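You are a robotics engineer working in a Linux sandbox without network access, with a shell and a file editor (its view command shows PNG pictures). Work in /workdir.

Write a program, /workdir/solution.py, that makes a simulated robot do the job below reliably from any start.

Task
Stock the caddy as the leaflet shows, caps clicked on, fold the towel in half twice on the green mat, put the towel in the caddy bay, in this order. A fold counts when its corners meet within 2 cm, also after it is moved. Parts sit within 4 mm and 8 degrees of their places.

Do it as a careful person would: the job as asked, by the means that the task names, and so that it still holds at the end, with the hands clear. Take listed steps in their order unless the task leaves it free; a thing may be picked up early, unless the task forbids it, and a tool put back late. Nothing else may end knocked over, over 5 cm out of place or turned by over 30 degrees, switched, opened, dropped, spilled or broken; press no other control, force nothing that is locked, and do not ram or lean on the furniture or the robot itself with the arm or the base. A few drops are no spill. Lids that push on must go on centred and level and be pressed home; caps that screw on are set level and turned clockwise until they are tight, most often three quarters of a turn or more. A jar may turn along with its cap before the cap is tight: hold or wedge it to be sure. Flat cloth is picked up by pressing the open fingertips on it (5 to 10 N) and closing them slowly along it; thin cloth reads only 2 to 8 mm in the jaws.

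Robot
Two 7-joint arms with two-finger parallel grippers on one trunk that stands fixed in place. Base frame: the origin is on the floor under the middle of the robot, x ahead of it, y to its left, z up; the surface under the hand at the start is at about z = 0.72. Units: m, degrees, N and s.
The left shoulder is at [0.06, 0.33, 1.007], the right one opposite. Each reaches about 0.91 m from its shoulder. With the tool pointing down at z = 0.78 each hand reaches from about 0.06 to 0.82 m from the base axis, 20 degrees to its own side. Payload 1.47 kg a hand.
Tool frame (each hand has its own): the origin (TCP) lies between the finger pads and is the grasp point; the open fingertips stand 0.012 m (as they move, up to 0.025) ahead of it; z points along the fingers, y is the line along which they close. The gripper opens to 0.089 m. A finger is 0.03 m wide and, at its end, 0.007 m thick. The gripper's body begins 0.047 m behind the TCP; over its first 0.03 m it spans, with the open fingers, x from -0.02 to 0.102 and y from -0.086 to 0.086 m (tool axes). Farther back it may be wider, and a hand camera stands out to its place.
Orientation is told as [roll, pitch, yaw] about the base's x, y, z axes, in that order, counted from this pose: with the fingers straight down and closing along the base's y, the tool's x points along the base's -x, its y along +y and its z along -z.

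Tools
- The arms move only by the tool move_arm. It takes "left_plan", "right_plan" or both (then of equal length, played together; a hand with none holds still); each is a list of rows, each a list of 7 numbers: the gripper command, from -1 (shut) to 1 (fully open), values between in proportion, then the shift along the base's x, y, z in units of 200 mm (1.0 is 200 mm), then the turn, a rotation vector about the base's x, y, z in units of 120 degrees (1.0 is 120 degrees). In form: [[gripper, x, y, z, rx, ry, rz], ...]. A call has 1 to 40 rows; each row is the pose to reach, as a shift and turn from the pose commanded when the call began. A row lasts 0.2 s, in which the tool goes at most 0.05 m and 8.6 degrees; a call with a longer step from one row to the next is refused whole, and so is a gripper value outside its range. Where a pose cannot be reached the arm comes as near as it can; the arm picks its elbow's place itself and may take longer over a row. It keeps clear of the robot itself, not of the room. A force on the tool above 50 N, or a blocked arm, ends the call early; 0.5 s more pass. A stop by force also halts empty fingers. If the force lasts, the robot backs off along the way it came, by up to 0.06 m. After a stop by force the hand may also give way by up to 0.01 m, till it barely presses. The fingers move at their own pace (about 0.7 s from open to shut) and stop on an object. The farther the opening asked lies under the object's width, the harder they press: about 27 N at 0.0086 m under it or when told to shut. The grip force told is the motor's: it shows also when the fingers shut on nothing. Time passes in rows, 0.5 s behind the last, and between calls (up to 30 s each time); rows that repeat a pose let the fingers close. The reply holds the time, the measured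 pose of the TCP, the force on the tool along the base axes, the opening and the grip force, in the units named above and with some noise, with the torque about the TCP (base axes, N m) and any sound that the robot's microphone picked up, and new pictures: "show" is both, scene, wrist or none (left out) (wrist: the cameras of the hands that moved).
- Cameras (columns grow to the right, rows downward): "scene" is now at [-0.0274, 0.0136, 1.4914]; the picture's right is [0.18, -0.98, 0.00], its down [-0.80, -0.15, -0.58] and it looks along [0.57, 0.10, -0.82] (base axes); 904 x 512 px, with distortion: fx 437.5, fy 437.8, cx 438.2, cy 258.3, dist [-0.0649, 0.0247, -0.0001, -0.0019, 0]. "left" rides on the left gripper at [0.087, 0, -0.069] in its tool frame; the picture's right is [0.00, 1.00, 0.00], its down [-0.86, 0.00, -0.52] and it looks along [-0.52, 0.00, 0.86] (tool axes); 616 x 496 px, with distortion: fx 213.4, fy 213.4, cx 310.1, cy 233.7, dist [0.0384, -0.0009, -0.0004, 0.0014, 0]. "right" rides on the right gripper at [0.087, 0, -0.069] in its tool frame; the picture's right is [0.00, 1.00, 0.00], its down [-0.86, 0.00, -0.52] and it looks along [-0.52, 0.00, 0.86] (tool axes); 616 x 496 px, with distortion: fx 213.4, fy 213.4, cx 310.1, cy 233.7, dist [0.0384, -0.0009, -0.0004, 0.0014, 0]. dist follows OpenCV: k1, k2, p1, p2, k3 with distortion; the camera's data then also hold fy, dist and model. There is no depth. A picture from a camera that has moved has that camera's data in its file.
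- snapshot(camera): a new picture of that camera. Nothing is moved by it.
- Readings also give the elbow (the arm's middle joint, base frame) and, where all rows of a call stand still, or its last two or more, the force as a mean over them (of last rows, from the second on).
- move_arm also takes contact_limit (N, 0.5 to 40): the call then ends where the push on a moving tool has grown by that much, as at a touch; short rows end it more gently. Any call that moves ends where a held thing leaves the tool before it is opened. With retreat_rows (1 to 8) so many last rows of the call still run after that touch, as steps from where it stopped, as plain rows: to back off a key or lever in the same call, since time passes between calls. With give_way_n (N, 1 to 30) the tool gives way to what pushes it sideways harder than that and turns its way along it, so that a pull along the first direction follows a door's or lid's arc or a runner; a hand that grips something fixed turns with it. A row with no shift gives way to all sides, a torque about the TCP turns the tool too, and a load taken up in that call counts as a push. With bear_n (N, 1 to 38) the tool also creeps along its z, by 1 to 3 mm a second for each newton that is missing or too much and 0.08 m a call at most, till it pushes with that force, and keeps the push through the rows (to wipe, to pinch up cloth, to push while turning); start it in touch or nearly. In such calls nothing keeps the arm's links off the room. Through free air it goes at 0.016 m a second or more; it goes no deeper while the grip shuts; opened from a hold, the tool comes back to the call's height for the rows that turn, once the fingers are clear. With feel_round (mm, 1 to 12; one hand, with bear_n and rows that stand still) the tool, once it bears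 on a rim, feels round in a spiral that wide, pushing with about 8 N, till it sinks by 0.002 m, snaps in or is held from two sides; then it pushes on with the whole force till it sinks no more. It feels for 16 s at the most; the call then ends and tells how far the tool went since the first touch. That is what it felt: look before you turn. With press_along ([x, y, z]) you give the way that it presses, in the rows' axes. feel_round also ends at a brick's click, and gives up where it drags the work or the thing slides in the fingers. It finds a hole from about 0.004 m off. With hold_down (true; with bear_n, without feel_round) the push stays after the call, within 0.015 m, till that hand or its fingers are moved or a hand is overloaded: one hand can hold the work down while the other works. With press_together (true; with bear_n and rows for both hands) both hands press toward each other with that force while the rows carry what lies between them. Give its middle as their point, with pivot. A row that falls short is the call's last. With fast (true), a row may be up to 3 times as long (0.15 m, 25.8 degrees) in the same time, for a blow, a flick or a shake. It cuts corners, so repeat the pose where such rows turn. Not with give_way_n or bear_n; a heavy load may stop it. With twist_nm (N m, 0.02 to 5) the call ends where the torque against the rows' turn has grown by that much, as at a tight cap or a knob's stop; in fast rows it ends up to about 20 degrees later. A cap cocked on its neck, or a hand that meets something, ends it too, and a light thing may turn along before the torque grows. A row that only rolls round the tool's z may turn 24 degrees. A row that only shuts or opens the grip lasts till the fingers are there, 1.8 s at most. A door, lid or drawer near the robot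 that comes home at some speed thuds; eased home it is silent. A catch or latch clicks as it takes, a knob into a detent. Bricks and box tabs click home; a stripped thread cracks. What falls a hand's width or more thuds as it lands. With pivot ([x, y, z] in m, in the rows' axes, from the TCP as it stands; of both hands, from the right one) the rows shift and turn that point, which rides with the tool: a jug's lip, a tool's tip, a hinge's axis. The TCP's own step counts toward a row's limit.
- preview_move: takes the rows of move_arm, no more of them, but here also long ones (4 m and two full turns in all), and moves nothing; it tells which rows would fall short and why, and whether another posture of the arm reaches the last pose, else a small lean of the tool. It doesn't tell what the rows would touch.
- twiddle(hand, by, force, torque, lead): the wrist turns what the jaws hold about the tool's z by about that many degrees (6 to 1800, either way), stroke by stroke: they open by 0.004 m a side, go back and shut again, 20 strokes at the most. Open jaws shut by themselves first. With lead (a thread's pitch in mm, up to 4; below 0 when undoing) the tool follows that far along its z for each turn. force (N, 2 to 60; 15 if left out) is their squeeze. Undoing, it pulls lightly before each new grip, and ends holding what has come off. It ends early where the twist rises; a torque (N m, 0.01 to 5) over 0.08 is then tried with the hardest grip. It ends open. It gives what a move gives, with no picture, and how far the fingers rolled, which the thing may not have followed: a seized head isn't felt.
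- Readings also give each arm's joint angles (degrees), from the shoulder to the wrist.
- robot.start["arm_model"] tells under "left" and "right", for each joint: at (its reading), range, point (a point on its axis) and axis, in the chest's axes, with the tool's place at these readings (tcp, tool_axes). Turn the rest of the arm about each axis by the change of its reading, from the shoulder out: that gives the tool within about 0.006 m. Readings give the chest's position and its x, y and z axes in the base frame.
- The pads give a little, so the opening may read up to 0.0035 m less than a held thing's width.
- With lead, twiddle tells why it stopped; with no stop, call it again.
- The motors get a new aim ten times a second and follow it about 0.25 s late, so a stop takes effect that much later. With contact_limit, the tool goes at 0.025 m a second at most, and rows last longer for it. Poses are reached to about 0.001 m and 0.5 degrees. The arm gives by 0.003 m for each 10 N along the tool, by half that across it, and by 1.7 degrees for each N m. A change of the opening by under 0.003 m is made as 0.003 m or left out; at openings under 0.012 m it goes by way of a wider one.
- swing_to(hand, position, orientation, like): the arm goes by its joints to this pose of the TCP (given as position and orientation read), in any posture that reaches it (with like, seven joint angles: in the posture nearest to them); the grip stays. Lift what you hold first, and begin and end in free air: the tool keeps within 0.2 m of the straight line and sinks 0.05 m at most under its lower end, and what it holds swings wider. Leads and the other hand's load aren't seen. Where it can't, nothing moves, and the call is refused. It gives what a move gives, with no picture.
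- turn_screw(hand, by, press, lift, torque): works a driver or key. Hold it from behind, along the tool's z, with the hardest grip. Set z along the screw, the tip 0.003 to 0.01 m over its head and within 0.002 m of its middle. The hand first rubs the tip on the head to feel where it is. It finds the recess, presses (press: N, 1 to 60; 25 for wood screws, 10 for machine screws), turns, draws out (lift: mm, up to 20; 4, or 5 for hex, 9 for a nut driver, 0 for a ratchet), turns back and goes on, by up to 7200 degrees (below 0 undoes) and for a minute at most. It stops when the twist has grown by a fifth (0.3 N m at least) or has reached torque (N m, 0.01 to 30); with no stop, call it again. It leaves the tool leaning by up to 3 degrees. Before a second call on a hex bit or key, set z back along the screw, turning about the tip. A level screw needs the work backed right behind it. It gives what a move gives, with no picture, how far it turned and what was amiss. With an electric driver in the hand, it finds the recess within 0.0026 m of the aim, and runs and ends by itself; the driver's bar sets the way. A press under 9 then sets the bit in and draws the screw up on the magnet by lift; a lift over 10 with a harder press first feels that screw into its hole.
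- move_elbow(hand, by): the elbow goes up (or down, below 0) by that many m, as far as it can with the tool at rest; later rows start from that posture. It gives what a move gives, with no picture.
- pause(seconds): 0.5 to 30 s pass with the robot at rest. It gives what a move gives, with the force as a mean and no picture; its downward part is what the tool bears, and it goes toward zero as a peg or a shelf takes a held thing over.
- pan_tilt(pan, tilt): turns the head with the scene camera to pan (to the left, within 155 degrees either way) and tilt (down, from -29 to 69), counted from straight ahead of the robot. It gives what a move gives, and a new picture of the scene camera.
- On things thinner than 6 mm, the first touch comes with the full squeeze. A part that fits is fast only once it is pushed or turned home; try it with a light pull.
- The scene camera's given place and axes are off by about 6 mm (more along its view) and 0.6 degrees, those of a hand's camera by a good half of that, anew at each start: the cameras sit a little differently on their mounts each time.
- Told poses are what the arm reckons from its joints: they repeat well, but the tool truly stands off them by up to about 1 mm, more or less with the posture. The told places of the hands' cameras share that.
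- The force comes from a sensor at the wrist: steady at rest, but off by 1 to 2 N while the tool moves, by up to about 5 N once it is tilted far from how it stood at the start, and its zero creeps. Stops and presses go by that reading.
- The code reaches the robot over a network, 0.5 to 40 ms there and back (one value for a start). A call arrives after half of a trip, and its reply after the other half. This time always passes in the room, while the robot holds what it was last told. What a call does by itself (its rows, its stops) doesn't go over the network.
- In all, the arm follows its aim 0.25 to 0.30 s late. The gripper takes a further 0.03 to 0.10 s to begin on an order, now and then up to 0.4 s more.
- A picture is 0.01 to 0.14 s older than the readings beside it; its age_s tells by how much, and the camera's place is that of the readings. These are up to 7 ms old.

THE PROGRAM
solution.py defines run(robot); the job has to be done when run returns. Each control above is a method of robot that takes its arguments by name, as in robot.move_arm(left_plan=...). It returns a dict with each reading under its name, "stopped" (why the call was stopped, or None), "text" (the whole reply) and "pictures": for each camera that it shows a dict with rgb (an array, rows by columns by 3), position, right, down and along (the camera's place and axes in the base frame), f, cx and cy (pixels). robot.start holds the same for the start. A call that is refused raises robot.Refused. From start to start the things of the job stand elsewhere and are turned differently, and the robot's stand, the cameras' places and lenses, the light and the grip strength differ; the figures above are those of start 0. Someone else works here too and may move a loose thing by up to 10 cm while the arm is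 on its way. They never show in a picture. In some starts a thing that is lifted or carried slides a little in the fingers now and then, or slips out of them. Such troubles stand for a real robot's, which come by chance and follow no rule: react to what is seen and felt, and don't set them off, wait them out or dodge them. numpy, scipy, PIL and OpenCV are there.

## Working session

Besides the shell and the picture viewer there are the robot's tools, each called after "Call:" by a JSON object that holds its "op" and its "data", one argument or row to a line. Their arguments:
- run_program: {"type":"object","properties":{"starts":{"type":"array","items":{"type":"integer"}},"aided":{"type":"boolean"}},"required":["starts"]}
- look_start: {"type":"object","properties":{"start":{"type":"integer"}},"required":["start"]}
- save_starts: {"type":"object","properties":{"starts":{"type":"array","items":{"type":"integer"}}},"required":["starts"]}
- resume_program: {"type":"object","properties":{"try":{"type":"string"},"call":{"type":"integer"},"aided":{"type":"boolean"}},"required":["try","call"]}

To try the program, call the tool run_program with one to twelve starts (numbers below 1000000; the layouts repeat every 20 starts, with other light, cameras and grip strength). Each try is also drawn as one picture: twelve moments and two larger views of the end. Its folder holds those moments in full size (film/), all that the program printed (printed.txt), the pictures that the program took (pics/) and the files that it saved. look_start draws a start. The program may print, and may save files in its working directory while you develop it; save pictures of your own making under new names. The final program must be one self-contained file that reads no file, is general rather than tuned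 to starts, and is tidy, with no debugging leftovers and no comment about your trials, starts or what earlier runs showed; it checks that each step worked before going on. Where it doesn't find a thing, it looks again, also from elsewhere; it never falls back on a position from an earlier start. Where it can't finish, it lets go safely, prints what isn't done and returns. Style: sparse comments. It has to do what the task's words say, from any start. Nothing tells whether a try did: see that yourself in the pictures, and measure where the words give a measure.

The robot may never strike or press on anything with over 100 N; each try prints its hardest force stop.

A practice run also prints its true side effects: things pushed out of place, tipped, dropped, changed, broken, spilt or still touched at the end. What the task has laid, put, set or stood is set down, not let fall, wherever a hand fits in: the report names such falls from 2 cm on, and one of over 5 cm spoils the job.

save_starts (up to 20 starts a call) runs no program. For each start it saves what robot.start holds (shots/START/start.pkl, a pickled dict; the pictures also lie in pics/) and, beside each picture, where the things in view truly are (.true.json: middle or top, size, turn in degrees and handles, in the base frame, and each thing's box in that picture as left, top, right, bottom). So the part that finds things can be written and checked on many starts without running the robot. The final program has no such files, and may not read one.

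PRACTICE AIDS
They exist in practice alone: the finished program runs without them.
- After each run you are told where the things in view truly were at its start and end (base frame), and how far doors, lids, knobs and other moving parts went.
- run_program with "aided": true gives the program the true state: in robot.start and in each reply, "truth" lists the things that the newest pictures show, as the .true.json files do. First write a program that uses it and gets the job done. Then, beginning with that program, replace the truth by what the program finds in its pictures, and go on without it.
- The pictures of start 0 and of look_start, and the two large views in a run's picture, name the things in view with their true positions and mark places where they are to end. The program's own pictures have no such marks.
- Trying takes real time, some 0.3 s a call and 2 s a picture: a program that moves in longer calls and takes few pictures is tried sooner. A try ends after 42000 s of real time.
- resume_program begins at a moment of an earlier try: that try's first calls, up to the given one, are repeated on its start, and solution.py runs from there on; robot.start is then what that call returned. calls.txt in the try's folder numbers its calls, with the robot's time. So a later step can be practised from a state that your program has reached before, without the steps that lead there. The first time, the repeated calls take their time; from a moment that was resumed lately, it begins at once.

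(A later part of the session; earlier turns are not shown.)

```bash
cd /workdir && wc -l src/*.py dev/*.py | tail -80 && cat src/60_towel.py
```

```text
    73 dev/e52.py
    51 dev/e6.py
    45 dev/e7.py
    33 dev/e8.py
     8 dev/e9.py
    25 dev/ev.py
    88 dev/f2.py
    52 dev/f3.py
    15 dev/final.py
    16 dev/first.py
   117 dev/harness.py
    46 dev/hem.py
    29 dev/kin.py
    15 dev/layouts.py
    36 dev/lib.py
    37 dev/mkres.py
    30 dev/mock.py
    19 dev/mock2.py
    21 dev/mock3.py
    49 dev/mock4.py
    21 dev/mock5.py
    10 dev/ortho.py
    26 dev/res.py
    28 dev/res44.py
    20 dev/seamdata.py
    18 dev/sheet.py
    16 dev/steps.py
    11 dev/t2.py
    22 dev/t3.py
    27 dev/t35.py
    10 dev/t35b.py
    21 dev/t35c.py
    18 dev/t35d.py
    33 dev/t36.py
    17 dev/t36b.py
    16 dev/t37.py
    15 dev/t43.py
     8 dev/t43b.py
    17 dev/t43c.py
    10 dev/t43d.py
    21 dev/t43e.py
    10 dev/t44.py
    13 dev/t44b.py
    10 dev/t44c.py
    19 dev/t44d.py
    14 dev/t45.py
    11 dev/t45b.py
    11 dev/t46.py
    11 dev/t47.py
     8 dev/t48.py
     9 dev/t49.py
    10 dev/t50.py
    25 dev/t51.py
    14 dev/t52.py
    33 dev/t53.py
    11 dev/t54.py
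     8 dev/t55.py
     9 dev/t60.py
    15 dev/t61.py
    17 dev/t62.py
    13 dev/t63.py
    25 dev/t64.py
    19 dev/t_apex.py
    34 dev/t_bay.py
    36 dev/t_bay2.py
    17 dev/t_caddy.py
    12 dev/t_caps.py
    22 dev/t_held.py
    18 dev/t_inv.py
    12 dev/t_inv2.py
    27 dev/t_low.py
    20 dev/t_parts.py
    33 dev/t_plan.py
     8 dev/t_quad.py
    18 dev/t_room.py
    24 dev/t_seam.py
    28 dev/t_seam2.py
    13 dev/tsheet.py
    10 dev/util.py
  5734 total


# ---------------------------------------------------------------- the towel

LONG, SHORT = 0.36, 0.3
HOLDS = 0.0012
HIGH = 0.98
PITCH = 25
HEM = 0.045
CAMERA = 0.087
# The strip of bare table beyond the mat's left edge, and the angle of the folded towel's diagonal to its short side.
BRINK, SLANT = 0.0085, 50
# From this time on the towel is no longer started afresh for a small flaw; and when to give up.
LATE, TOO_LATE = 1700, 2300
# Compass directions that suit the arms' reach: of the towel drawn out, its diagonal, its length when spread, the first crease.
TRAIL, DIAGONAL, SPREAD, CREASE = 42, 105, -15, 120
# How two hands stand on a line from the right to the left one: each nose's turn from that line, and the pitch.
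FACING = ((-180, PITCH), (0, PITCH))
HANGING = ((-180, 0), (0, 0))
AHEAD = ((-135, PITCH), (-45, PITCH))
IN_LINE = ((0, 0), (0, 45))
UPRIGHT = ((-135, 0), (-45, 0))
REACHING = ((-100, 10), (-60, 35))
DOWN = [0, 0, -1]


def over(point, height, nose, pitch, roll=0):
    """The stance that has the fingers' lowest corners at a height over the mat."""
    return at(point, MAT + height + FINGER * abs(toward(pitch)[1])), nose, pitch, roll


def resting(point, height, nose, pitch):
    """The stance that has the lowest edge of the shut fingers over a point."""
    return over(point + np.sign(pitch) * FINGER * toward(pitch)[0] * toward(nose), height, nose, pitch)


def pair(middle, height, line, span, form, roll=0):
    return {hand: over(middle + side * toward(line) * span / 2, height, line + turn, pitch, roll)
            for (hand, side), (turn, pitch) in zip(SIDES.items(), form)}


class Towel:
    def __init__(self, arms, hands, caddy, bodies):
        self.arms, self.hands, self.caddy, self.bodies = arms, hands, caddy, bodies
        self.mat, self.holding, self.stage, self.lowest = None, set(), 'loose', None
        self.doubts = []
        # The towel is drawn into the bay toward the row of holes, so that it hangs clear of the parts.
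        self.side = -1 if abs(wrap(caddy.yaw)) < 90 else 1
        self.lay = (caddy.yaw + 90) % 180 - 90 + (40 if self.side > 0 else -130)

    def passes(self, good, flaw):
        """Whether to go on after a check; late in the job a flaw is only noted."""
        if not good and self.arms.reply['time_s'] > LATE:
            self.doubts.append(flaw)
        return good or flaw in self.doubts

    def go(self, ways, **options):
        arms, hands = self.arms, self.hands
        for _ in range(2):
            ran = hands.go(ways, **options)
            if any(arms.opening(hand) < HOLDS for hand in self.holding):
                raise Missed('the towel slipped out')
            if 'contact_limit' in options or all(np.linalg.norm(hands.tip(h) - way[-1][0]) < 0.015 for h, way in ways.items()):
                return
            if not ran:
                break
            ways = {hand: way[-1:] for hand, way in ways.items()}
        raise Missed('a hand did not get there')

    def both(self, stances, **options):
        self.go({hand: [stance[hand] for stance in stances] for hand in HANDS}, **options)

    def enter(self, stances):
        for hand, (tip, nose, pitch, _) in stances.items():
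            if hand in self.hands.parked and not self.hands.enter(hand, at(tip, HIGH), nose, pitch):
                raise Missed('a hand did not get there')

    def has_room(self, hand, stance, gap):
        pos, rot = self.hands.pose(hand, *stance)
        joints = self.arms.chain[hand].posture(pos, rot)
        points = pos + 0.01 * UP + np.vstack(hand_points(gap)) @ tool_axes(rot).T
        return joints is not None and abs(joints[6]) < 150 and room_for(points, self.bodies, self.caddy) > 0.01

    def held(self):
        """The middle, direction and length of the line between the fingertips."""
        left, right = (self.hands.tip(hand)[:2] for hand in HANDS)
        return (left + right) / 2, heading(left - right), np.linalg.norm(left - right)

    def withdraw(self, which=HANDS):
        hands = self.hands
        busy = [hand for hand in which if hand not in hands.parked]
        if busy:
            hands.go({hand: [(at(hands.tip(hand), max(HIGH, hands.tip(hand)[2])),)] for hand in busy})
        for hand in busy[::-1] * 2:
            hands.park(hand)

    def survey(self):
        """Find the mat, and learn from its edges how the cameras are mounted."""
        arms, hands = self.arms, self.hands
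        for turn in (0, 20, -20):
            if turn:
                arms.robot.pan_tilt(pan=10 + turn, tilt=55)
            views = {'scene': [arms.look('scene')]}
            rough = spot_mat(views['scene'][0])
            if rough:
                break
        else:
            raise Failed('the mat was not found')
        for hand, side in SIDES.items():
            stances = [(at(rough.world(uv), z), side * nose, 0) for uv, z, nose in (
                ((-0.13, 0.1 * side - 0.04), HIGH, -50), ((-0.1, -0.06), 0.92, 30), ((-0.06, 0.05 * side - 0.02), HIGH, 100))]
            if hands.enter(hand, *stances[0]):
                views[hand] = [arms.look(hand)]
                for stance in stances[1:]:
                    hands.go({hand: [stance]})
                    views[hand].append(arms.look(hand))
            self.withdraw()
        self.mat, fixes = fit_mat(views, rough)
        arms.fix.update(fixes)
        log('mat', self.mat.xy.round(4), round(self.mat.yaw, 2), (self.mat.half * 2).round(4), {k: v.round(4).tolist() for k, v in fixes.items()})

    def outline(self):
        return towel_in(self.arms.look('scene'), self.mat.world([0, -0.2]), (0.3, 0.44), 0.002)

    def unmoved(self, outline):
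        """Make sure that no mat shows where the towel was."""
        view = self.arms.look('scene')
        shift = 0.008 * np.array([toward(angle) for angle in range(0, 360, 90)])
        bare = (view.sample(green_map(view), lifted(outline.points[::7, None] + shift, MAT)) > 0.5).all(1)
        if bare.mean() > 0.01:
            raise Missed('the towel was moved')

    def sight(self, corners, window=0.03, contrast=0.5):
        """Look straight down on corners, {hand: (point, outward direction, nose)}; returns the outline's and the top layer's."""
        stances = {hand: over(point - CAMERA * toward(nose), 0.05, nose, 0) for hand, (point, _, nose) in corners.items()}
        self.enter(stances)
        self.go({hand: [stance] for hand, stance in stances.items()}, gap=0.03)
        seen = []
        for hand, (point, outward, _) in corners.items():
            view = self.arms.look(hand)
            corner = towel_in(view, point, 0.07, 0.001).corner(outward, window)
            if np.linalg.norm(corner - point) > 0.04:
                raise Missed('the towel is not where it was')
            seen.append((corner, top_corner(view, corner, outward, contrast)))
            rec('sight', hand=hand, guess=point, seen=seen[-1], outward=outward)
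        return np.swapaxes(seen, 0, 1)

    def press(self, stances, force, shifts=None, gaps=(0, 0)):
        """Press the fingertips on the cloth; they may then be shifted along it, or opened from one gap to another."""
        hands = self.hands
        self.enter(stances)
        self.go({hand: [(tip + 0.04 * UP, *bearing)] for hand, (tip, *bearing) in stances.items()}, gap=gaps[0])
        self.go({hand: [(tip + 0.006 * UP,)] for hand, (tip, *_) in stances.items()}, step=0.02)
        shares = np.r_[np.zeros(8), np.linspace(0, 1, 9), 1] if shifts or gaps[1] else np.zeros(10)
        self.arms.play({hand: [(self.arms.aim[hand][0] + at(shifts[hand], 0) * share if shifts else self.arms.aim[hand][0],
                                self.arms.aim[hand][1], np.interp(share, (0, 1), gaps)) for share in shares] for hand in stances},
                       bear_n=force, press_along=DOWN)
        log('   press', self.arms.reply['time_s'], {h: (round(1000 * (hands.tip(h)[2] - stances[h][0][2]), 1), self.arms.force(h).tolist()) for h in stances})
        hands.go({hand: [(hands.tip(hand) + (0.035 + 0.001 * force) * UP,)] for hand in stances}, step=0.02)

    def pinch(self, stances, gap, anchor=np.zeros(2), force=6):
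        """Pinch up the cloth under the stances; with an anchor direction, the finger on that side stands still."""
        arms = self.arms
        press = {'bear_n': force, 'press_along': DOWN}
        self.go({hand: [stance] for hand, stance in stances.items()}, gap=gap, step=0.02)
        arms.play({hand: [(*arms.aim[hand], gap)] * 5 for hand in stances}, **press)
        arms.play({hand: [(arms.aim[hand][0] + at(anchor * (gap - rest) / 2, 0), arms.aim[hand][1], rest)
                          for rest in np.linspace(gap, 0.015, 10)[1:]] for hand in stances}, **press)
        arms.play({hand: [(arms.aim[hand][0] + 0.005 * UP, arms.aim[hand][1], rest) for rest in (0.015, 0.015, 0)]
                   for hand in stances})
        self.hands.go({hand: [(self.hands.tip(hand) + 0.02 * UP,)] for hand in stances}, step=0.015)
        self.holding |= {hand for hand in stances if arms.opening(hand) >= HOLDS}
        log('   pinch', arms.reply['time_s'], {h: arms.opening(h) for h in stances})
        return self.holding >= set(stances)

    def let_go(self, which, gap=0.04):
        """Open, and draw the fingers back along the pinched ridge."""
        hands = self.hands
        self.holding -= set(which)
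        self.arms.play({hand: [(*self.arms.aim[hand], gap)] for hand in which})
        hands.go({hand: [(hands.tip(hand) + at(-back * toward(hands.bearing[hand][0]), up),)
                         for back, up in ((0.015, 0.012), (0.03, 0.07))] for hand in which}, step=0.02)

    def put_down(self):
        """Lay on the mat whatever the hands still hold."""
        hands = self.hands
        self.holding = {hand for hand in self.holding if self.arms.opening(hand) >= HOLDS}
        self.withdraw([hand for hand in HANDS if hand not in self.holding])
        if self.holding:
            tips = {hand: hands.tip(hand) for hand in self.holding}
            middle = np.mean(list(tips.values()), 0)
            shift = self.mat.world(np.clip(self.mat.local(middle[:2]), -0.13, 0.13)) - middle[:2]
            if np.linalg.norm(shift) > 0.03:
                hands.go({hand: [(at(tip, 1.05),), (at(tip[:2] + shift, 1.05),)] for hand, tip in tips.items()})
            for z, options in ((min(middle[2], MAT + 0.08), {}), (MAT + 0.025, {'contact_limit': 6})):
                hands.go({hand: [(at(hands.tip(hand), z),)] for hand in tips}, **options)
            self.let_go(list(tips))

    # Spreading

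    def stance_at(self, hand, tip, height, inset=0.02, skew=0):
        point, inward = tip
        outward = heading(point - self.arms.chain[hand].shoulder[:2])
        nose = outward + np.clip(wrap(inward + skew - outward), -135, 135)
        return over(point + inset * toward(inward + skew / 3) + FINGER * toward(nose), height, nose, PITCH)

    def scoop(self, hand, tip, skew=0):
        """Pinch a tip of the towel, (point, direction of the cloth), after a close look."""
        point, *bearing = self.stance_at(hand, tip, 0)
        self.enter({hand: (point + [0, 0.1 * SIDES[hand], 0], *bearing)})
        self.go({hand: [self.stance_at(hand, tip, 0.12, 0, skew)]}, gap=0.06)
        for inset in (0.02, 0.025, 0.03):
            self.go({hand: [self.stance_at(hand, tip, 0.05, 0, skew)]}, gap=0.06)
            seen = towel_in(self.arms.look(hand), tip[0], 0.045, 0.001).tip(tip[1])
            log('  scoop', hand, seen[0].round(3), round(seen[1]), 'from', tip[0].round(3), round(tip[1]), nearest(seen[0]))
            if np.linalg.norm(seen[0] - tip[0]) > 0.04:
                raise Missed('the towel is not where it was')
            self.go({hand: [self.stance_at(hand, seen, 0.04, inset, skew)]})
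            if self.pinch({hand: self.stance_at(hand, seen, 0.004, inset, skew)}, 0.06):
                return
        raise Missed('the fingers caught no cloth')

    def loose_tip(self, outline):
        """The sharpest tip of the towel that the left hand has room to take."""
        tips = (outline.tip(inward) for inward in range(-120, 121, 15))
        tips = sorted(tips, key=lambda tip: abs(outline.angle(tip[0]) - 80) + 0.2 * abs(wrap(tip[1])))
        return next((tip for tip in tips if self.has_room('left', self.stance_at('left', tip, 0.005), 0.06)), tips[0])

    def pluck(self, outline, inward):
        """Pinch up the top layer with the left hand, a little inside the tip against a compass direction."""
        point, inward = outline.tip(inward)
        patches = (outline.near(point + inset * toward(inward), 0.025) for inset in (0.07, 0.1, 0.04))
        stances = (over(patch.mean(0), 0.008, inward + turn, pitch) for patch in patches if len(patch)
                   for pitch in (PITCH, 0) for turn in (0, 30, -30, 60, -60, 90, -90, 180))
        for tip, *bearing in itertools.islice((stance for stance in stances if self.has_room('left', stance, 0.06)), 3):
            self.enter({'left': (tip, *bearing)})
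            self.go({'left': [(at(self.hands.tip('left'), HIGH),), (at(tip, HIGH), *bearing), (tip + 0.04 * UP,)]}, gap=0.06)
            rec('pluck', tip=tip, bearing=bearing)
            if self.pinch({'left': (tip, *bearing)}, 0.06):
                return
        raise Missed('the fingers caught no cloth')

    def trail(self):
        """Let the towel hang from the left hand, and draw it out on the mat; returns the tip that hung lowest."""
< truncated lines 326-390 >
...ms(), quad.front)}, 0.06)
        line = heading(seen[0] - seen[1])
        ends = [corner + (LONG / 2 - 0.0025) * toward(line + 90) for corner in seen]
        self.both([pair(np.mean(ends, 0), 0.05, line, SHORT - 0.02, FACING)], gap=0.05)
        for end, (hand, side) in zip(ends, SIDES.items()):
            out, along = ((towel_in(self.arms.look(hand), end, 0.04, 0.001).points - end) @ turn2(line) * side).T
            end += side * toward(line) * min(out[np.abs(along - finger) < 0.004].max(initial=-0.04) for finger in (-0.028, 0.028))
        rec('fold1', left=ends[0], right=ends[1], quad=quad.corners)
        middle, span = np.mean(ends, 0), np.linalg.norm(ends[0] - ends[1]) - 0.02 - 2 * FINGER
        self.unmoved(quad.outline)
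        self.both([pair(middle, 0.04, line, span, FACING)])
        if not self.pinch(pair(middle, 0.004, line, span, FACING), 0.05):
            raise Missed('the fingers caught no cloth')
        way = toward(CREASE + 90)
        start = self.mat.world([-0.06, -0.005]) - 0.11 * way
        self.both([pair(middle, 0.115, line, span, FACING), pair(start - 0.015 * way, 0.2, CREASE, span, FACING)], step=0.03)
        span = self.stretch(start - 0.015 * way, 0.2, CREASE, SHORT, FACING, 1.5)
        self.both([pair(start + s * way, height, CREASE, span, FACING) for s, height in
                   ((0, 0.154), (0.03, 0.129), (0.165, 0.019), (0.175, 0.007))], step=0.02)
        self.let_go(HANDS, 0.022)

    def hem(self, edge, outline):
        """Gather the edge between two points with both hands, all layers together, leaving the rest as it lies."""
        line = heading(edge[0] - edge[1])
        way = toward(line + 90)
        left, right = (end - side * toward(line) * (0.012 + FINGER * toward(pitch)[0])
                       for end, side, (_, pitch) in zip(edge, SIDES.values(), IN_LINE))
        middle, span = (left + right) / 2 + (HEM - 0.03) * way, np.linalg.norm(left - right)
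        self.go({'left': [pair(middle, 0.05, line, span, IN_LINE)['left']]}, gap=0.06)
        self.enter(pair(middle, 0, line, span + 0.1, IN_LINE))
        self.both([pair(middle, 0.04, line, span, IN_LINE, 4)], gap=0.06)
        self.unmoved(outline)
        caught = self.pinch(pair(middle, 0.004, line, span, IN_LINE, 4), 0.06, way, 8)
        view = self.arms.look('left')
        beside = lifted(self.hands.tip('left')[:2] + level_grid((0.012, -0.032), (0.022, 0.014), 0.001, 0)[..., :2] @ turn2(line).T, MAT)
        rec('beside', share=(view.sample(yellow_map(view), beside) > 0.5).mean(), line=line, tip=self.hands.tip('left'))
        log('   beside', (view.sample(yellow_map(view), beside) > 0.5).mean().round(3))
        if not caught or (view.sample(yellow_map(view), beside) > 0.5).mean() > 0.08:
            self.both([pair(middle + 0.027 * way, 0.008, line, span, IN_LINE)], step=0.01)
            self.comb(middle + 0.027 * way, 0.008, line, span, IN_LINE, -way)
            self.step_aside(-way)
            raise Missed('the fingers did not get both layers')

    def comb(self, middle, height, line, span, form, way):
        """Open, and stroke the gathered edge flat."""
        self.holding = set()
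        self.arms.play({hand: [(*self.arms.aim[hand], 0.04)] for hand in HANDS})
        self.both([pair(middle + s * way, height + up, line, span, form) for s, up in ((0, 0.004), (0.08, 0))], step=0.01)
        self.both([pair(middle + 0.08 * way, height + 0.04, line, span, form)])

    def even_up(self, quad):
        """Slide the strip's top layer until the lower one just shows beside it at both corners; False if it won't."""
        axis, outward = toward(quad.axis), toward(quad.axis - 90)
        unseen = np.full(2, -0.003)
        for turn in range(5):
            corners, tops = self.sight({hand: (corner, quad.axis - 90 + 45 * side, quad.axis - 90)
                                        for (hand, side), corner in zip(SIDES.items(), quad.corners[[3, 2]])}, 0.045, 0.38)
            shows = (corners - tops) @ outward > 0.001
            shorts, aside = np.where(shows, (corners - tops) @ outward, unseen), (corners - tops).sum(0) @ axis
            rec('even', shorts=shorts, aside=aside, axis=quad.axis)
            if shorts.min() > 0 and shorts.max() < 0.01 and -0.01 < aside < 0.002:
                return True
            if turn == 4:
                return self.passes(shorts.min() > -0.01 and shorts.max() < 0.015 and abs(aside + 0.004) < 0.012, 'the first fold is uneven')
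            self.slide_top(tops, tops + np.outer(shorts - 0.005, outward) + (aside + 0.004) * axis)
            unseen = np.where(shows | (unseen > 0), 0.002, -0.011)

    def slide_top(self, corners, goals):
        """Slide the strip's top layer so that its two corners go to their goals, pulling rather than pushing it."""
        line = heading(corners[0] - corners[1])
        turn, outward = turn2(heading(goals[0] - goals[1]) - line), toward(line - 90)
        spots = [corner - 0.03 * side * toward(line) - (0.035 if (goal - corner) @ outward > -0.005 else 0.11) * outward
                 for corner, goal, side in zip(corners, goals, SIDES.values())]
        self.press({hand: resting(spot, 0, line + nose, pitch) for hand, spot, (nose, pitch) in zip(HANDS, spots, REACHING)}, 5,
                   {hand: goals.mean(0) + turn @ (spot - corners.mean(0)) - spot for hand, spot in zip(HANDS, spots)})

    def fold_twice(self, quad):
        """Lay one end of the strip over onto the other."""
        self.withdraw(['right'])
        goal, start = (self.sight({'left': (quad.corners[k], quad.axis + turn, quad.axis - 90)})[0, 0] for k, turn in ((3, -45), (2, -135)))
        turned = heading(quad.corners[3] - quad.corners[0])
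        self.hem([start, start + quad.corners[1] - quad.corners[2]], quad.outline)
        middle, line, span = self.held()
        way = toward(turned + 90)
        end = goal + ((middle - start) @ toward(line) - 0.002) * toward(turned) - (HEM + 0.014) * way
        radius = np.linalg.norm(end - middle) / 2
        mark(self, 'hem', line=line, turned=turned, goal=goal, start=start)
        self.both([pair(middle + (end - middle) * (1 - toward(angle)[0]) / 2, 0.015 + 0.85 * radius * toward(angle)[1],
                        line + (turned - line) * angle / 180, span, IN_LINE) for angle in range(30, 180, 20)], step=0.02)
        self.comb(end, 0.015, turned, span, IN_LINE, way)
        self.press(pair(end + (HEM - 0.012) * way, 0.005, turned, span + 0.015, IN_LINE), 18)
        self.step_aside(-way)
        self.lowest = goal

    def step_aside(self, way):
        """Take the right hand out from under the left arm."""
        self.go({'right': [(self.hands.tip('right') + at(0.17 * way, 0.02),)]})
        self.withdraw(['right'])

    def square_up(self, quad):
        """Slide the top layer's corner over the lowest one; returns the outline's corner, or None if they don't meet."""
        axis, outward = toward(quad.axis), toward(quad.axis - 90)
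        for turn in range(3):
            (corner,), (top,) = self.sight({'left': (quad.corners[3], quad.axis - 45, quad.axis - 45)})
            lowest = corner if self.lowest is None or np.linalg.norm(self.lowest - corner) > 0.04 else self.lowest
            shift = lowest - 0.005 * (axis + outward) - top
            rec('square', corner=corner, top=top, lowest=lowest, axis=quad.axis)
            if np.linalg.norm(shift) < 0.007 or turn == 2 or self.lowest is None:
                meet = max(spatial.distance.pdist([corner, top, lowest])) < 0.024
                return corner if self.passes(meet, 'the corners may not meet') else None
            spot = top - (0.035 if shift @ axis > -0.005 else 0.08) * axis - 0.045 * outward
            self.press({'left': over(spot, 0.003, quad.axis - 90, 0)}, 5, {'left': shift})

    # Carrying

    def overhang(self, point):
        return self.mat.local(point)[1] - self.mat.half[1] - BRINK

    def push_out(self, quad, corner):
        """Push the towel by its second crease until its corners stand out over the table's edge; returns the outermost."""
        axis, gap = toward(quad.axis), 0.08
        floor = MAT + finger_reach(gap) - TIP
        start = quad.back.mean(0) - (FINGER + 0.012) * axis
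        end, self.lowest = start + 0.028 * axis, None
        for _ in range(3):
            if self.overhang(corner) > 0.027:
                break
            shift = axis * (0.036 - self.overhang(corner)) / toward(quad.axis - self.mat.yaw)[1]
            end = end + shift
            self.go({'left': [over(start, height, quad.axis - 180, 0) for height in (0.06, 0.03)]}, gap=gap)
            self.go({'left': [(at(start, floor + 0.008),)]}, step=0.015)
            self.go({'left': [(at(start, floor - 0.004),)]}, step=0.002, contact_limit=2)
            z = self.hands.tip('left')[2] + 0.0003
            self.go({'left': [(at(end, z),)]}, step=0.006)
            mark(self, 'pushed', 'scene')
            self.go({'left': [(at(end - 0.012 * axis, z + up),) for up in (0.003, 0.07)]}, step=0.02)
            (corner,), _ = self.sight({'left': (corner + shift, quad.axis - 45, self.mat.yaw)})
            mark(self, 'out', None, over=self.overhang(corner))
            start = end - 0.035 * axis
        return corner

    def clamp(self, corner, diagonal):
        """Take the overhanging corners flat between the fingers and let the towel hang; False unless all four are in them."""
        arms, mat = self.arms, self.mat
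        out, nose, pitch = toward(mat.yaw + 90), diagonal - 90, mat.yaw + 90 - diagonal
        spot = corner - min(0.025, self.overhang(corner) - 0.004) * out - 0.005 * toward(mat.yaw)
        outside = [(at(spot + s * out, MAT + up), nose, pitch, roll) for s, up, roll in ((0.02, 0.11, -20), (0.08, 0.07, -85), (0.08, 0.002, -85))]
        self.go({'left': [*outside, (at(spot + 0.012 * out, MAT + 0.002),)]}, gap=0.075)
        self.go({'left': [(at(spot, MAT + 0.002),)]}, step=0.004, contact_limit=8)
        mark(self, 'round', 'left')
        arms.play({'left': [(*arms.aim['left'], gap) for gap in (*np.linspace(0.075, 0.015, 7), 0, 0, 0)]})
        arms.play({'left': [(*arms.aim['left'], 0)] * 2})
        mark(self, 'shut', 'left', grip=arms.reply['left_grip_force'])
        if arms.opening('left') < HOLDS or not self.passes(0.0035 < arms.opening('left') < 0.0056, 'a corner may be folded back'):
            self.go({'left': [(self.hands.tip('left'),)] * 3}, gap=0.05)
            self.go({'left': outside[::-1]})
            return False
        self.holding = {'left'}
        self.go({'left': [(at(spot - s * toward(diagonal), MAT + up), nose, pitch, roll) for s, up, roll in
                          ((0, 0.02, -72), (0.005, 0.045, -55), (0.03, 0.1, -25), (0.08, 0.18, -5), (0.12, 0.28, 0))]}, step=0.022)
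        return True

    def lay_in(self):
        """Lay the hanging towel into the bay along its diagonal."""
        bay, nose, pitch = self.caddy.world(BAY), self.lay - 90 * self.side, self.hands.bearing['left'][1]

        def stances(*path):
            return [(at(bay + s * toward(self.lay), CADDY_FLOOR + up), nose, pitch, -self.side * roll) for s, up, roll in path]

        round_parts = [(at(self.caddy.world([0.23, v]), MAT + 0.28), nose) for v in (-0.2, 0)] * (self.side > 0)
        self.go({'left': round_parts + stances((-0.115, 0.28, 0))}, step=0.03)
        mark(self, 'overbay', 'scene')
        self.go({'left': stances((-0.12, 0.22, 0), (-0.11, 0.195, 0), (-0.05, 0.145, 5), (0, 0.095, 12), (0.047, 0.05, 20),
                                 (0.071, 0.03, 20), (0.079, 0.02, 20))}, step=0.014)
        mark(self, 'laid', 'left')
        self.holding = set()
        self.arms.play({'left': [(*self.arms.aim['left'], 0.02)]})
        self.go({'left': stances((0.088, 0.034, 15), (0.096, 0.06, 15), (0.096, 0.1, 15))}, step=0.012)
        mark(self, 'released', 'left')

    def in_bay(self, outline):
        return (np.abs(self.caddy.local(outline.points) - BAY) < BAY_HALF + 0.015).all(1).mean() > 0.93

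    def lies_folded(self, outline):
        """Whether the towel in the bay is a rectangle with the top layer's corner at the outline's."""
        quad = outline.quad(self.caddy.yaw, 0.005)
        if not quad.fits((0.115, 0.215), (0.115, 0.215), 0.05, 0.04):
            return False
        k = np.argmax(quad.corners @ toward(self.lay))
        (corner,), (top,) = self.sight({'left': (quad.corners[k], quad.axis + 45 + 90 * k, self.lay)})
        rec('bay', corner=corner, top=top, axis=quad.axis + 90 * k + 90)
        return np.linalg.norm(corner - top) < 0.023

    def advance(self):
        """Do what the towel needs next; True once it lies folded in the bay."""
        outline = self.outline()
        strip, flat = outline.quad(CREASE, {'strip': 0.004, 'packet': 0.008}.get(self.stage, 0)), outline.quad(SPREAD, 0)
        log('STEP', self.arms.reply['time_s'], self.stage)
        folded(self.stage)
        rec('step', stage=self.stage, strip=strip.corners, flat=flat.corners)
        if self.stage == 'packet' and self.in_bay(outline):
            if self.passes(self.lies_folded(outline), 'the corners may not meet'):
                return True
            self.stage = 'spoilt'
        elif self.stage == 'packet':
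            corner = None
            if self.mat.holds(strip.corners) and strip.fits((0.12, 0.19), (0.15, 0.22), 0.06, 0.04):
                corner = self.square_up(strip)
            if corner is not None and self.clamp(self.push_out(strip, corner), strip.axis - SLANT):
                self.lay_in()
            else:
                self.stage = 'spoilt'
        elif self.stage == 'strip':
            if strip.fits((0.25, 0.33), (0.14, 0.215), 0.05, 0.04) and self.even_up(strip):
                self.fold_twice(strip)
                self.stage = 'packet'
            else:
                self.stage = 'spoilt'
        elif flat.fits((0.3, 0.38), (0.25, 0.315), 0.055, 0.04) and flat.sides[3] > 0.27:
            self.fold_once(flat)
            self.stage = 'strip'
        else:
            if self.stage == 'spoilt':
                self.pluck(outline, CREASE - 225 if self.mat.holds(strip.corners) else self.lay + 180)
            else:
                self.scoop('left', self.loose_tip(outline))
            self.stage, self.doubts = 'loose', []
            self.opposite_corners()
            self.short_edge()
            self.lay_out()
        return False

    def stow(self):
        self.survey()
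        while self.arms.reply['time_s'] < TOO_LATE:
            try:
                if self.advance():
                    return self.withdraw()
            except (Missed, self.arms.robot.Refused) as reason:
                print(f'Looking again: {reason}.')
                log('MISSED', self.arms.reply['time_s'], reason)
                self.put_down()
                self.arms.reply = self.arms.robot.pause(seconds=2)
            self.withdraw()
        raise Failed('the towel could not be folded and laid in the bay')
```

```bash
cd /workdir && sed -n 225,300p src/60_towel.py
```

```text
        tips = (outline.tip(inward) for inward in range(-120, 121, 15))
        tips = sorted(tips, key=lambda tip: abs(outline.angle(tip[0]) - 80) + 0.2 * abs(wrap(tip[1])))
        return next((tip for tip in tips if self.has_room('left', self.stance_at('left', tip, 0.005), 0.06)), tips[0])

    def pluck(self, outline, inward):
        """Pinch up the top layer with the left hand, a little inside the tip against a compass direction."""
        point, inward = outline.tip(inward)
        patches = (outline.near(point + inset * toward(inward), 0.025) for inset in (0.07, 0.1, 0.04))
        stances = (over(patch.mean(0), 0.008, inward + turn, pitch) for patch in patches if len(patch)
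                   for pitch in (PITCH, 0) for turn in (0, 30, -30, 60, -60, 90, -90, 180))
        for tip, *bearing in itertools.islice((stance for stance in stances if self.has_room('left', stance, 0.06)), 3):
            self.enter({'left': (tip, *bearing)})
            self.go({'left': [(at(self.hands.tip('left'), HIGH),), (at(tip, HIGH), *bearing), (tip + 0.04 * UP,)]}, gap=0.06)
            rec('pluck', tip=tip, bearing=bearing)
            if self.pinch({'left': (tip, *bearing)}, 0.06):
                return
        raise Missed('the fingers caught no cloth')

    def trail(self):
        """Let the towel hang from the left hand, and draw it out on the mat; returns the tip that hung lowest."""
        hands = self.hands
        start, way = self.mat.world([-0.225, -0.2]), toward(TRAIL)
        tip, nose = hands.tip('left'), hands.bearing['left'][0]
        round_caddy = [over((start[0], tip[1]), 0.42, nose, 0)] * bool(tip[1] < start[1] - 0.03)
        self.go({'left': [(at(tip, HIGH), nose, 0), *round_caddy, over(start, 0.47, -120, 0)]})
        self.go({'left': [over(start + s * way, height, -120, 0) for s, height in ((0.04, 0.42), (0.4, 0.17), (0.53, 0.025))]}, step=0.03)
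        return towel_in(self.arms.look('scene'), start + 0.2 * way, 0.25, 0.002).tip(TRAIL)

    def stretch(self, middle, height, line, most, form, limit):
        """Draw the hands apart until the cloth between them is taut; returns the span that leaves it just slack."""
        self.both([pair(middle, height, line, most, form)], step=0.005, contact_limit=limit)
        log('   span', round(self.held()[2], 3), [self.arms.opening(h) for h in HANDS])
        return self.held()[2] - 0.002 * limit

    def opposite_corners(self):
        """Take two opposite corners: the tip that hangs lowest is a corner, and from that one the opposite corner."""
        for turn in range(4):
            tip = self.trail()
            log('  tail', round(np.linalg.norm(tip[0] - self.hands.tip('left')[:2]), 3), round(tip[1]), nearest(tip[0]))
            if turn and np.linalg.norm(tip[0] - self.hands.tip('left')[:2]) > 0.38:
                return self.scoop('right', tip, np.clip(TRAIL - 7 - tip[1], 0, 25))
            self.let_go(['left'])
            self.go({'left': [(at(self.hands.tip('left'), MAT + 0.16),)]})
            self.scoop('left', tip)
        raise Missed('no corner of the towel came free')

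    def short_edge(self):
        """Lay the towel down folded along its diagonal, and move one hand to the free corner that lies on top."""
        end, way = self.mat.world([0.04, 0.04]), toward(DIAGONAL - 90)
        middle, line, span = self.held()
        span = min(span, 0.38)
        self.both([pair(middle, 0.17, line, span, HANGING), pair(end - 0.26 * way, 0.28, DIAGONAL, span, HANGING)])
        span = self.stretch(end - 0.26 * way, 0.28, DIAGONAL, 0.46, HANGING, 3)
        self.both([pair(end - s * way, height, DIAGONAL, span, HANGING) for s, height in
                   ((0.28, 0.24), (0.24, 0.2), (0.14, 0.15), (0.06, 0.09), (0, 0.018))], step=0.03)
        view = self.arms.look('scene')
        outline = towel_in(view, end - 0.17 * way, 0.13, 0.002)
        tips = {hand: outline.tip(DIAGONAL - 90 + 25 * side) for hand, side in SIDES.items()}
        middle = (tips['left'][0] + tips['right'][0]) / 2 + 0.05 * way
        seams = {hand: seam(view, middle, heading(self.hands.tip(hand)[:2] - tips[hand][0])) for hand in HANDS}
        tip = tips['right' if seams['right'] > 0.9 * seams['left'] else 'left']
        hand = max(HANDS, key=lambda hand: np.linalg.norm(self.hands.tip(hand)[:2] - tip[0]))
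        log('  seams', {h: round(1000 * float(v)) for h, v in seams.items()}, hand, [nearest(t[0]) for t in tips.values()])
        self.let_go([hand])
        self.scoop(hand, tip, -30 * SIDES[hand])

    def lay_out(self):
        """Let the towel hang from the ends of a short edge, and lay it out toward the robot."""
        end, way = self.mat.world([-0.165, 0.045]), toward(SPREAD)
        middle, line, span = self.held()
        span = min(span, 0.24)
        self.both([pair(middle + 0.06 * way, 0.17, line, span, AHEAD), pair(end + 0.31 * way, 0.38, SPREAD + 90, span, AHEAD)], step=0.03)
        span = self.stretch(end + 0.31 * way, 0.38, SPREAD + 90, 0.35, AHEAD, 1.5)
        self.both([pair(end + s * way, height, SPREAD + 90, span, AHEAD) for s, height in
                   ((0.34, 0.34), (0.32, 0.295), (0.24, 0.235), (0.14, 0.155), (0.04, 0.06), (0, 0.01))], step=0.03)
        self.let_go(HANDS, 0.03)
```

```bash
cd /workdir && cat src/00_head.py src/10_motion.py
```

```text
"""Stock the cleaning caddy, fold the towel twice on the mat and lay it in the caddy's bay."""
import functools
import itertools
import math

import cv2
import numpy as np
from scipy import ndimage, optimize, spatial, stats
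from scipy.spatial.transform import Rotation as Rot

TABLE = 0.72
MAT = TABLE + 0.002
HANDS = ('left', 'right')
SIDES = {'left': 1, 'right': -1}
FULL = 0.089
TOOL_AT_REST = np.diag([-1.0, 1.0, -1.0])
UP = np.array([0.0, 0.0, 1.0])


class Failed(Exception):
    """The job can't be finished."""


class Missed(Exception):
    """A step went wrong, but can be tried again after a fresh look."""


def unit(v):
    return np.asarray(v, float) / max(np.linalg.norm(v), 1e-12)


def at(xy, z):
    return np.array([xy[0], xy[1], z], float)


def heading(v):
    return math.degrees(math.atan2(v[1], v[0]))


def toward(angle):
    return np.array([math.cos(math.radians(angle)), math.sin(math.radians(angle))])


def wrap(angle):
    return (angle + 180) % 360 - 180


def turn2(angle):
    c, s = toward(angle)
    return np.array([[c, -s], [s, c]])


def attitude(yaw, pitch=0.0):
    return Rot.from_euler('xyz', [0, pitch, yaw], degrees=True)


def lean(tilt, direction):
    """Rotation that swings the fingers by tilt degrees toward a compass direction."""
    return Rot.from_rotvec(at(toward(direction - 90), 0) * math.radians(tilt))


def split(rot):
    """A hand's rotation as a lean (rotation vector) and a yaw."""
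    axis = rot.apply(UP)
    tilt = unit(np.cross(UP, axis)) * math.acos(np.clip(axis[2], -1, 1))
    return tilt, math.degrees((Rot.from_rotvec(-tilt) * rot).as_rotvec()[2])


# ---------------------------------------------------------------- cameras and arms

class View:
    """A picture with its camera; fix is the mounting error (shift, rotation vector), gap the hand's opening."""

    def __init__(self, picture, fix=np.zeros(6), gap=None):
        self.picture, self.fix, self.gap = picture, fix, gap
        self.rgb = picture['rgb']
        axes = np.array([picture['right'], picture['down'], picture['along']], float)
        self.pos = np.array(picture['position'], float) + fix[:3] @ axes
        self.axes = Rot.from_rotvec(fix[3:]).as_matrix() @ axes
        self.f = np.array([picture['f'], picture.get('fy', picture['f'])], float)
        self.centre = np.array([picture['cx'], picture['cy']], float)
        self.dist = np.array(picture.get('dist', np.zeros(5)), float)

    def with_fix(self, fix):
        return View(self.picture, fix, self.gap)

    def project(self, points):
        q = (np.asarray(points, float) - self.pos) @ self.axes.T
        depth = np.maximum(q[..., 2], 1e-6)
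        x, y = np.clip(q[..., 0] / depth, -2.2, 2.2), np.clip(q[..., 1] / depth, -2.2, 2.2)
        k1, k2, p1, p2, k3 = self.dist
        r2 = x * x + y * y
        gain = 1 + r2 * (k1 + r2 * (k2 + r2 * k3))
        return np.stack([x * gain + 2 * p1 * x * y + p2 * (r2 + 2 * x * x),
                         y * gain + 2 * p2 * x * y + p1 * (r2 + 2 * y * y)], -1) * self.f + self.centre

    def rays(self, pixels):
        pixels = np.asarray(pixels, float)
        lens = np.array([[self.f[0], 0, self.centre[0]], [0, self.f[1], self.centre[1]], [0, 0, 1]])
        flat = cv2.undistortPointsIter(pixels.reshape(-1, 1, 2), lens, self.dist, None, None, (3, 20, 1e-9))
        rays = np.c_[flat.reshape(-1, 2), np.ones(len(flat))] @ self.axes
        return (rays / np.linalg.norm(rays, axis=1)[:, None]).reshape(pixels.shape[:-1] + (3,))

    def on_level(self, pixels, z):
        rays = self.rays(pixels)
        return self.pos + rays * ((z - self.pos[2]) / rays[..., 2])[..., None]

    def sample(self, image, points, outside=0):
        uv = self.project(points).astype(np.float32)
        grid = uv.reshape(-1, uv.shape[-2], 2)
        values = cv2.remap(image, grid, None, cv2.INTER_LINEAR, borderValue=(outside,) * 4)
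        return values.reshape(uv.shape[:-1] + image.shape[2:])


class Chain:
    """Kinematics of one arm."""

    def __init__(self, model, chest):
        self.at = np.radians(model['at'])
        self.low, self.high = np.radians(model['range']).T
        self.points = np.array(model['point']) + chest
        self.axes = np.array([unit(a) for a in model['axis']])
        self.skews = np.array([np.cross(np.eye(3), a) for a in self.axes])
        self.tcp = np.array(model['tcp']) + chest
        self.tool = Rot.from_matrix(np.array(model['tool_axes']).T).as_matrix()
        self.shoulder = self.points[0]
        self.side = np.sign(self.shoulder[1])

    def forward(self, joints):
        rot, shift, points, axes = np.eye(3), np.zeros(3), [], []
        for axis, skew, point, angle in zip(self.axes, self.skews, self.points, joints - self.at):
            points.append(rot @ point + shift)
            axes.append(rot @ axis)
            step = np.eye(3) + math.sin(angle) * skew + (1 - math.cos(angle)) * skew @ skew
            shift = shift + rot @ (point - step @ point)
            rot = rot @ step
        return rot @ self.tcp + shift, rot @ self.tool, np.array(points), np.array(axes)

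    def wrist(self, pos, rot):
        return pos + rot.apply([0, 0, 0.245])

    def twist(self, pos, rot):
        """Rough angle of the last joint with the elbow up."""
        return wrap(180 + self.side * (split(rot)[1] - heading(self.wrist(pos, rot) - self.shoulder)))

    def posture(self, pos, rot, elbow=0.0, bent=30.0):
        """Joint angles for a pose with joint 3 held at elbow degrees, or None."""
        first = -self.side * heading(self.wrist(pos, rot) - self.shoulder)
        joints = np.radians([first - 0.8 * elbow, 30, elbow, 85, 0, 60, self.twist(pos, rot)])
        aim, free = rot.as_matrix() @ TOOL_AT_REST, [0, 1, 3, 4, 5, 6]
        for _ in range(30):
            tcp, tool, points, axes = self.forward(joints)
            error = np.r_[pos - tcp, 0.3 * cv2.Rodrigues(aim @ tool.T)[0].ravel()]
            if np.linalg.norm(error) < 3e-4:
                joints = np.degrees(joints)
                joints[6] = wrap(joints[6])
                inside = np.all((joints > np.degrees(self.low) + 6) & (joints < np.degrees(self.high) - 6))
                return joints if inside and joints[3] > bent else None
            jacobian = np.c_[np.cross(axes, tcp - points), 0.3 * axes].T[:, free]
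            step = jacobian.T @ np.linalg.solve(jacobian @ jacobian.T + 1e-4 * np.eye(6), error)
            joints[free] += step * min(1, 0.5 / np.abs(step).max())
        return None


class Arms:
    """Absolute moves on top of the robot's relative rows."""

    def __init__(self, robot):
        self.robot = robot
        self.reply = robot.start
        chest = np.array(self.reply['chest position'])
        self.chain = {h: Chain(robot.start['arm_model'][h], chest) for h in HANDS}
        self.gap = {h: FULL for h in HANDS}
        self.aim = {h: self.pose(h) for h in HANDS}
        self.fix = {name: np.zeros(6) for name in (*HANDS, 'scene')}
        self.short = False
        self.snaps = 0

    def pose(self, hand):
        return (np.array(self.reply[hand + '_position'], float),
                Rot.from_euler('xyz', self.reply[hand + '_orientation'], degrees=True))

    def force(self, hand):
        return np.array(self.reply[hand + '_force'], float)

    def opening(self, hand):
        return self.reply[hand + '_opening']

    def look(self, camera):
        picture = self.robot.snapshot(camera=camera)['pictures'][camera]
        return View(picture, self.fix[camera], self.opening(camera) if camera in HANDS else None)

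    def line(self, hand, pos=None, rot=None, gap=None, step=0.045, count=None, start=None):
        """Rows (position, rotation, gap) along a straight line, turning the way the wrist can."""
        pos0, rot0 = start[:2] if start else self.aim[hand]
        pos = pos0 if pos is None else np.array(pos, float)
        rot = rot0 if rot is None else rot
        gap = (start[2] if start else self.gap[hand]) if gap is None else gap
        (tilt0, yaw0), (tilt, yaw) = split(rot0), split(rot)
        chain = self.chain[hand]
        wanted = chain.side * (chain.twist(pos, rot) - chain.twist(pos0, rot0))
        turn = wrap(yaw - yaw0)
        if abs(turn) > 5:
            turn = wanted + wrap(turn - wanted)
        angle = math.hypot(turn, math.degrees(np.linalg.norm(tilt - tilt0)))
        count = max(count or 1, math.ceil(np.linalg.norm(pos - pos0) / step), math.ceil(angle / 7.5))
        return [(pos0 + (pos - pos0) * t, Rot.from_rotvec(tilt0 + (tilt - tilt0) * t) * attitude(yaw0 + turn * t), gap)
                for t in np.arange(1, count + 1) / count]

    def play(self, ways, **options):
        """Run the rows of one or both hands; True if all of them ran."""
        count = max(len(way) for way in ways.values())
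        ways = {h: list(way) + [way[-1]] * (count - len(way)) for h, way in ways.items()}
        first = 0
        while first < count:
            plans = {h: [[min(1.0, 2 * gap / FULL - 1), *((pos - self.aim[h][0]) / 0.2),
                          *(np.degrees((rot * self.aim[h][1].inv()).as_rotvec()) / 120)]
                         for pos, rot, gap in way[first:first + 40]] for h, way in ways.items()}
            size = min(next((i for i, row in enumerate(plan) if np.linalg.norm(row[4:]) > 1.4), len(plan))
                       for plan in plans.values())
            self.reply = self.robot.move_arm(
                **{h + '_plan': np.array(plan[:size]).tolist() for h, plan in plans.items()}, **options)
            first += size
            self.short = 'out of reach' in self.reply['text']
            self.snaps += 'snap' in self.reply['text'] or 'click' in self.reply['text']
            astray = self.short or bool(self.reply['stopped'])
            for h, way in ways.items():
                pos, rot, self.gap[h] = way[first - 1]
                drifted = np.linalg.norm(self.force(h)) < 2 and np.linalg.norm(self.pose(h)[0] - pos) > 0.002
                self.aim[h] = self.pose(h) if astray or drifted or 'bear_n' in options else (pos, rot)
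            if astray:
                return False
        return True

    def move(self, hand, pos=None, rot=None, gap=None, step=0.045, count=None, **options):
        return self.play({hand: self.line(hand, pos, rot, gap, step, count)}, **options)

    def swing(self, hand, pos, rot):
        """Go by the joints to a pose in free air, in a known posture."""
        postures = (self.chain[hand].posture(pos, rot, elbow) for elbow in (0, -20, 20))
        joints = next((joints for joints in postures if joints is not None), None)
        if joints is None:
            return False
        try:
            self.reply = self.robot.swing_to(hand=hand, position=[float(v) for v in pos], like=joints.tolist(),
                                             orientation=rot.as_euler('xyz', degrees=True).tolist())
        except self.robot.Refused:
            return False
        arrived = np.linalg.norm(self.pose(hand)[0] - pos) < 0.004 and not self.reply['stopped']
        self.aim[hand] = (np.array(pos, float), rot) if arrived else self.pose(hand)
        return arrived
```

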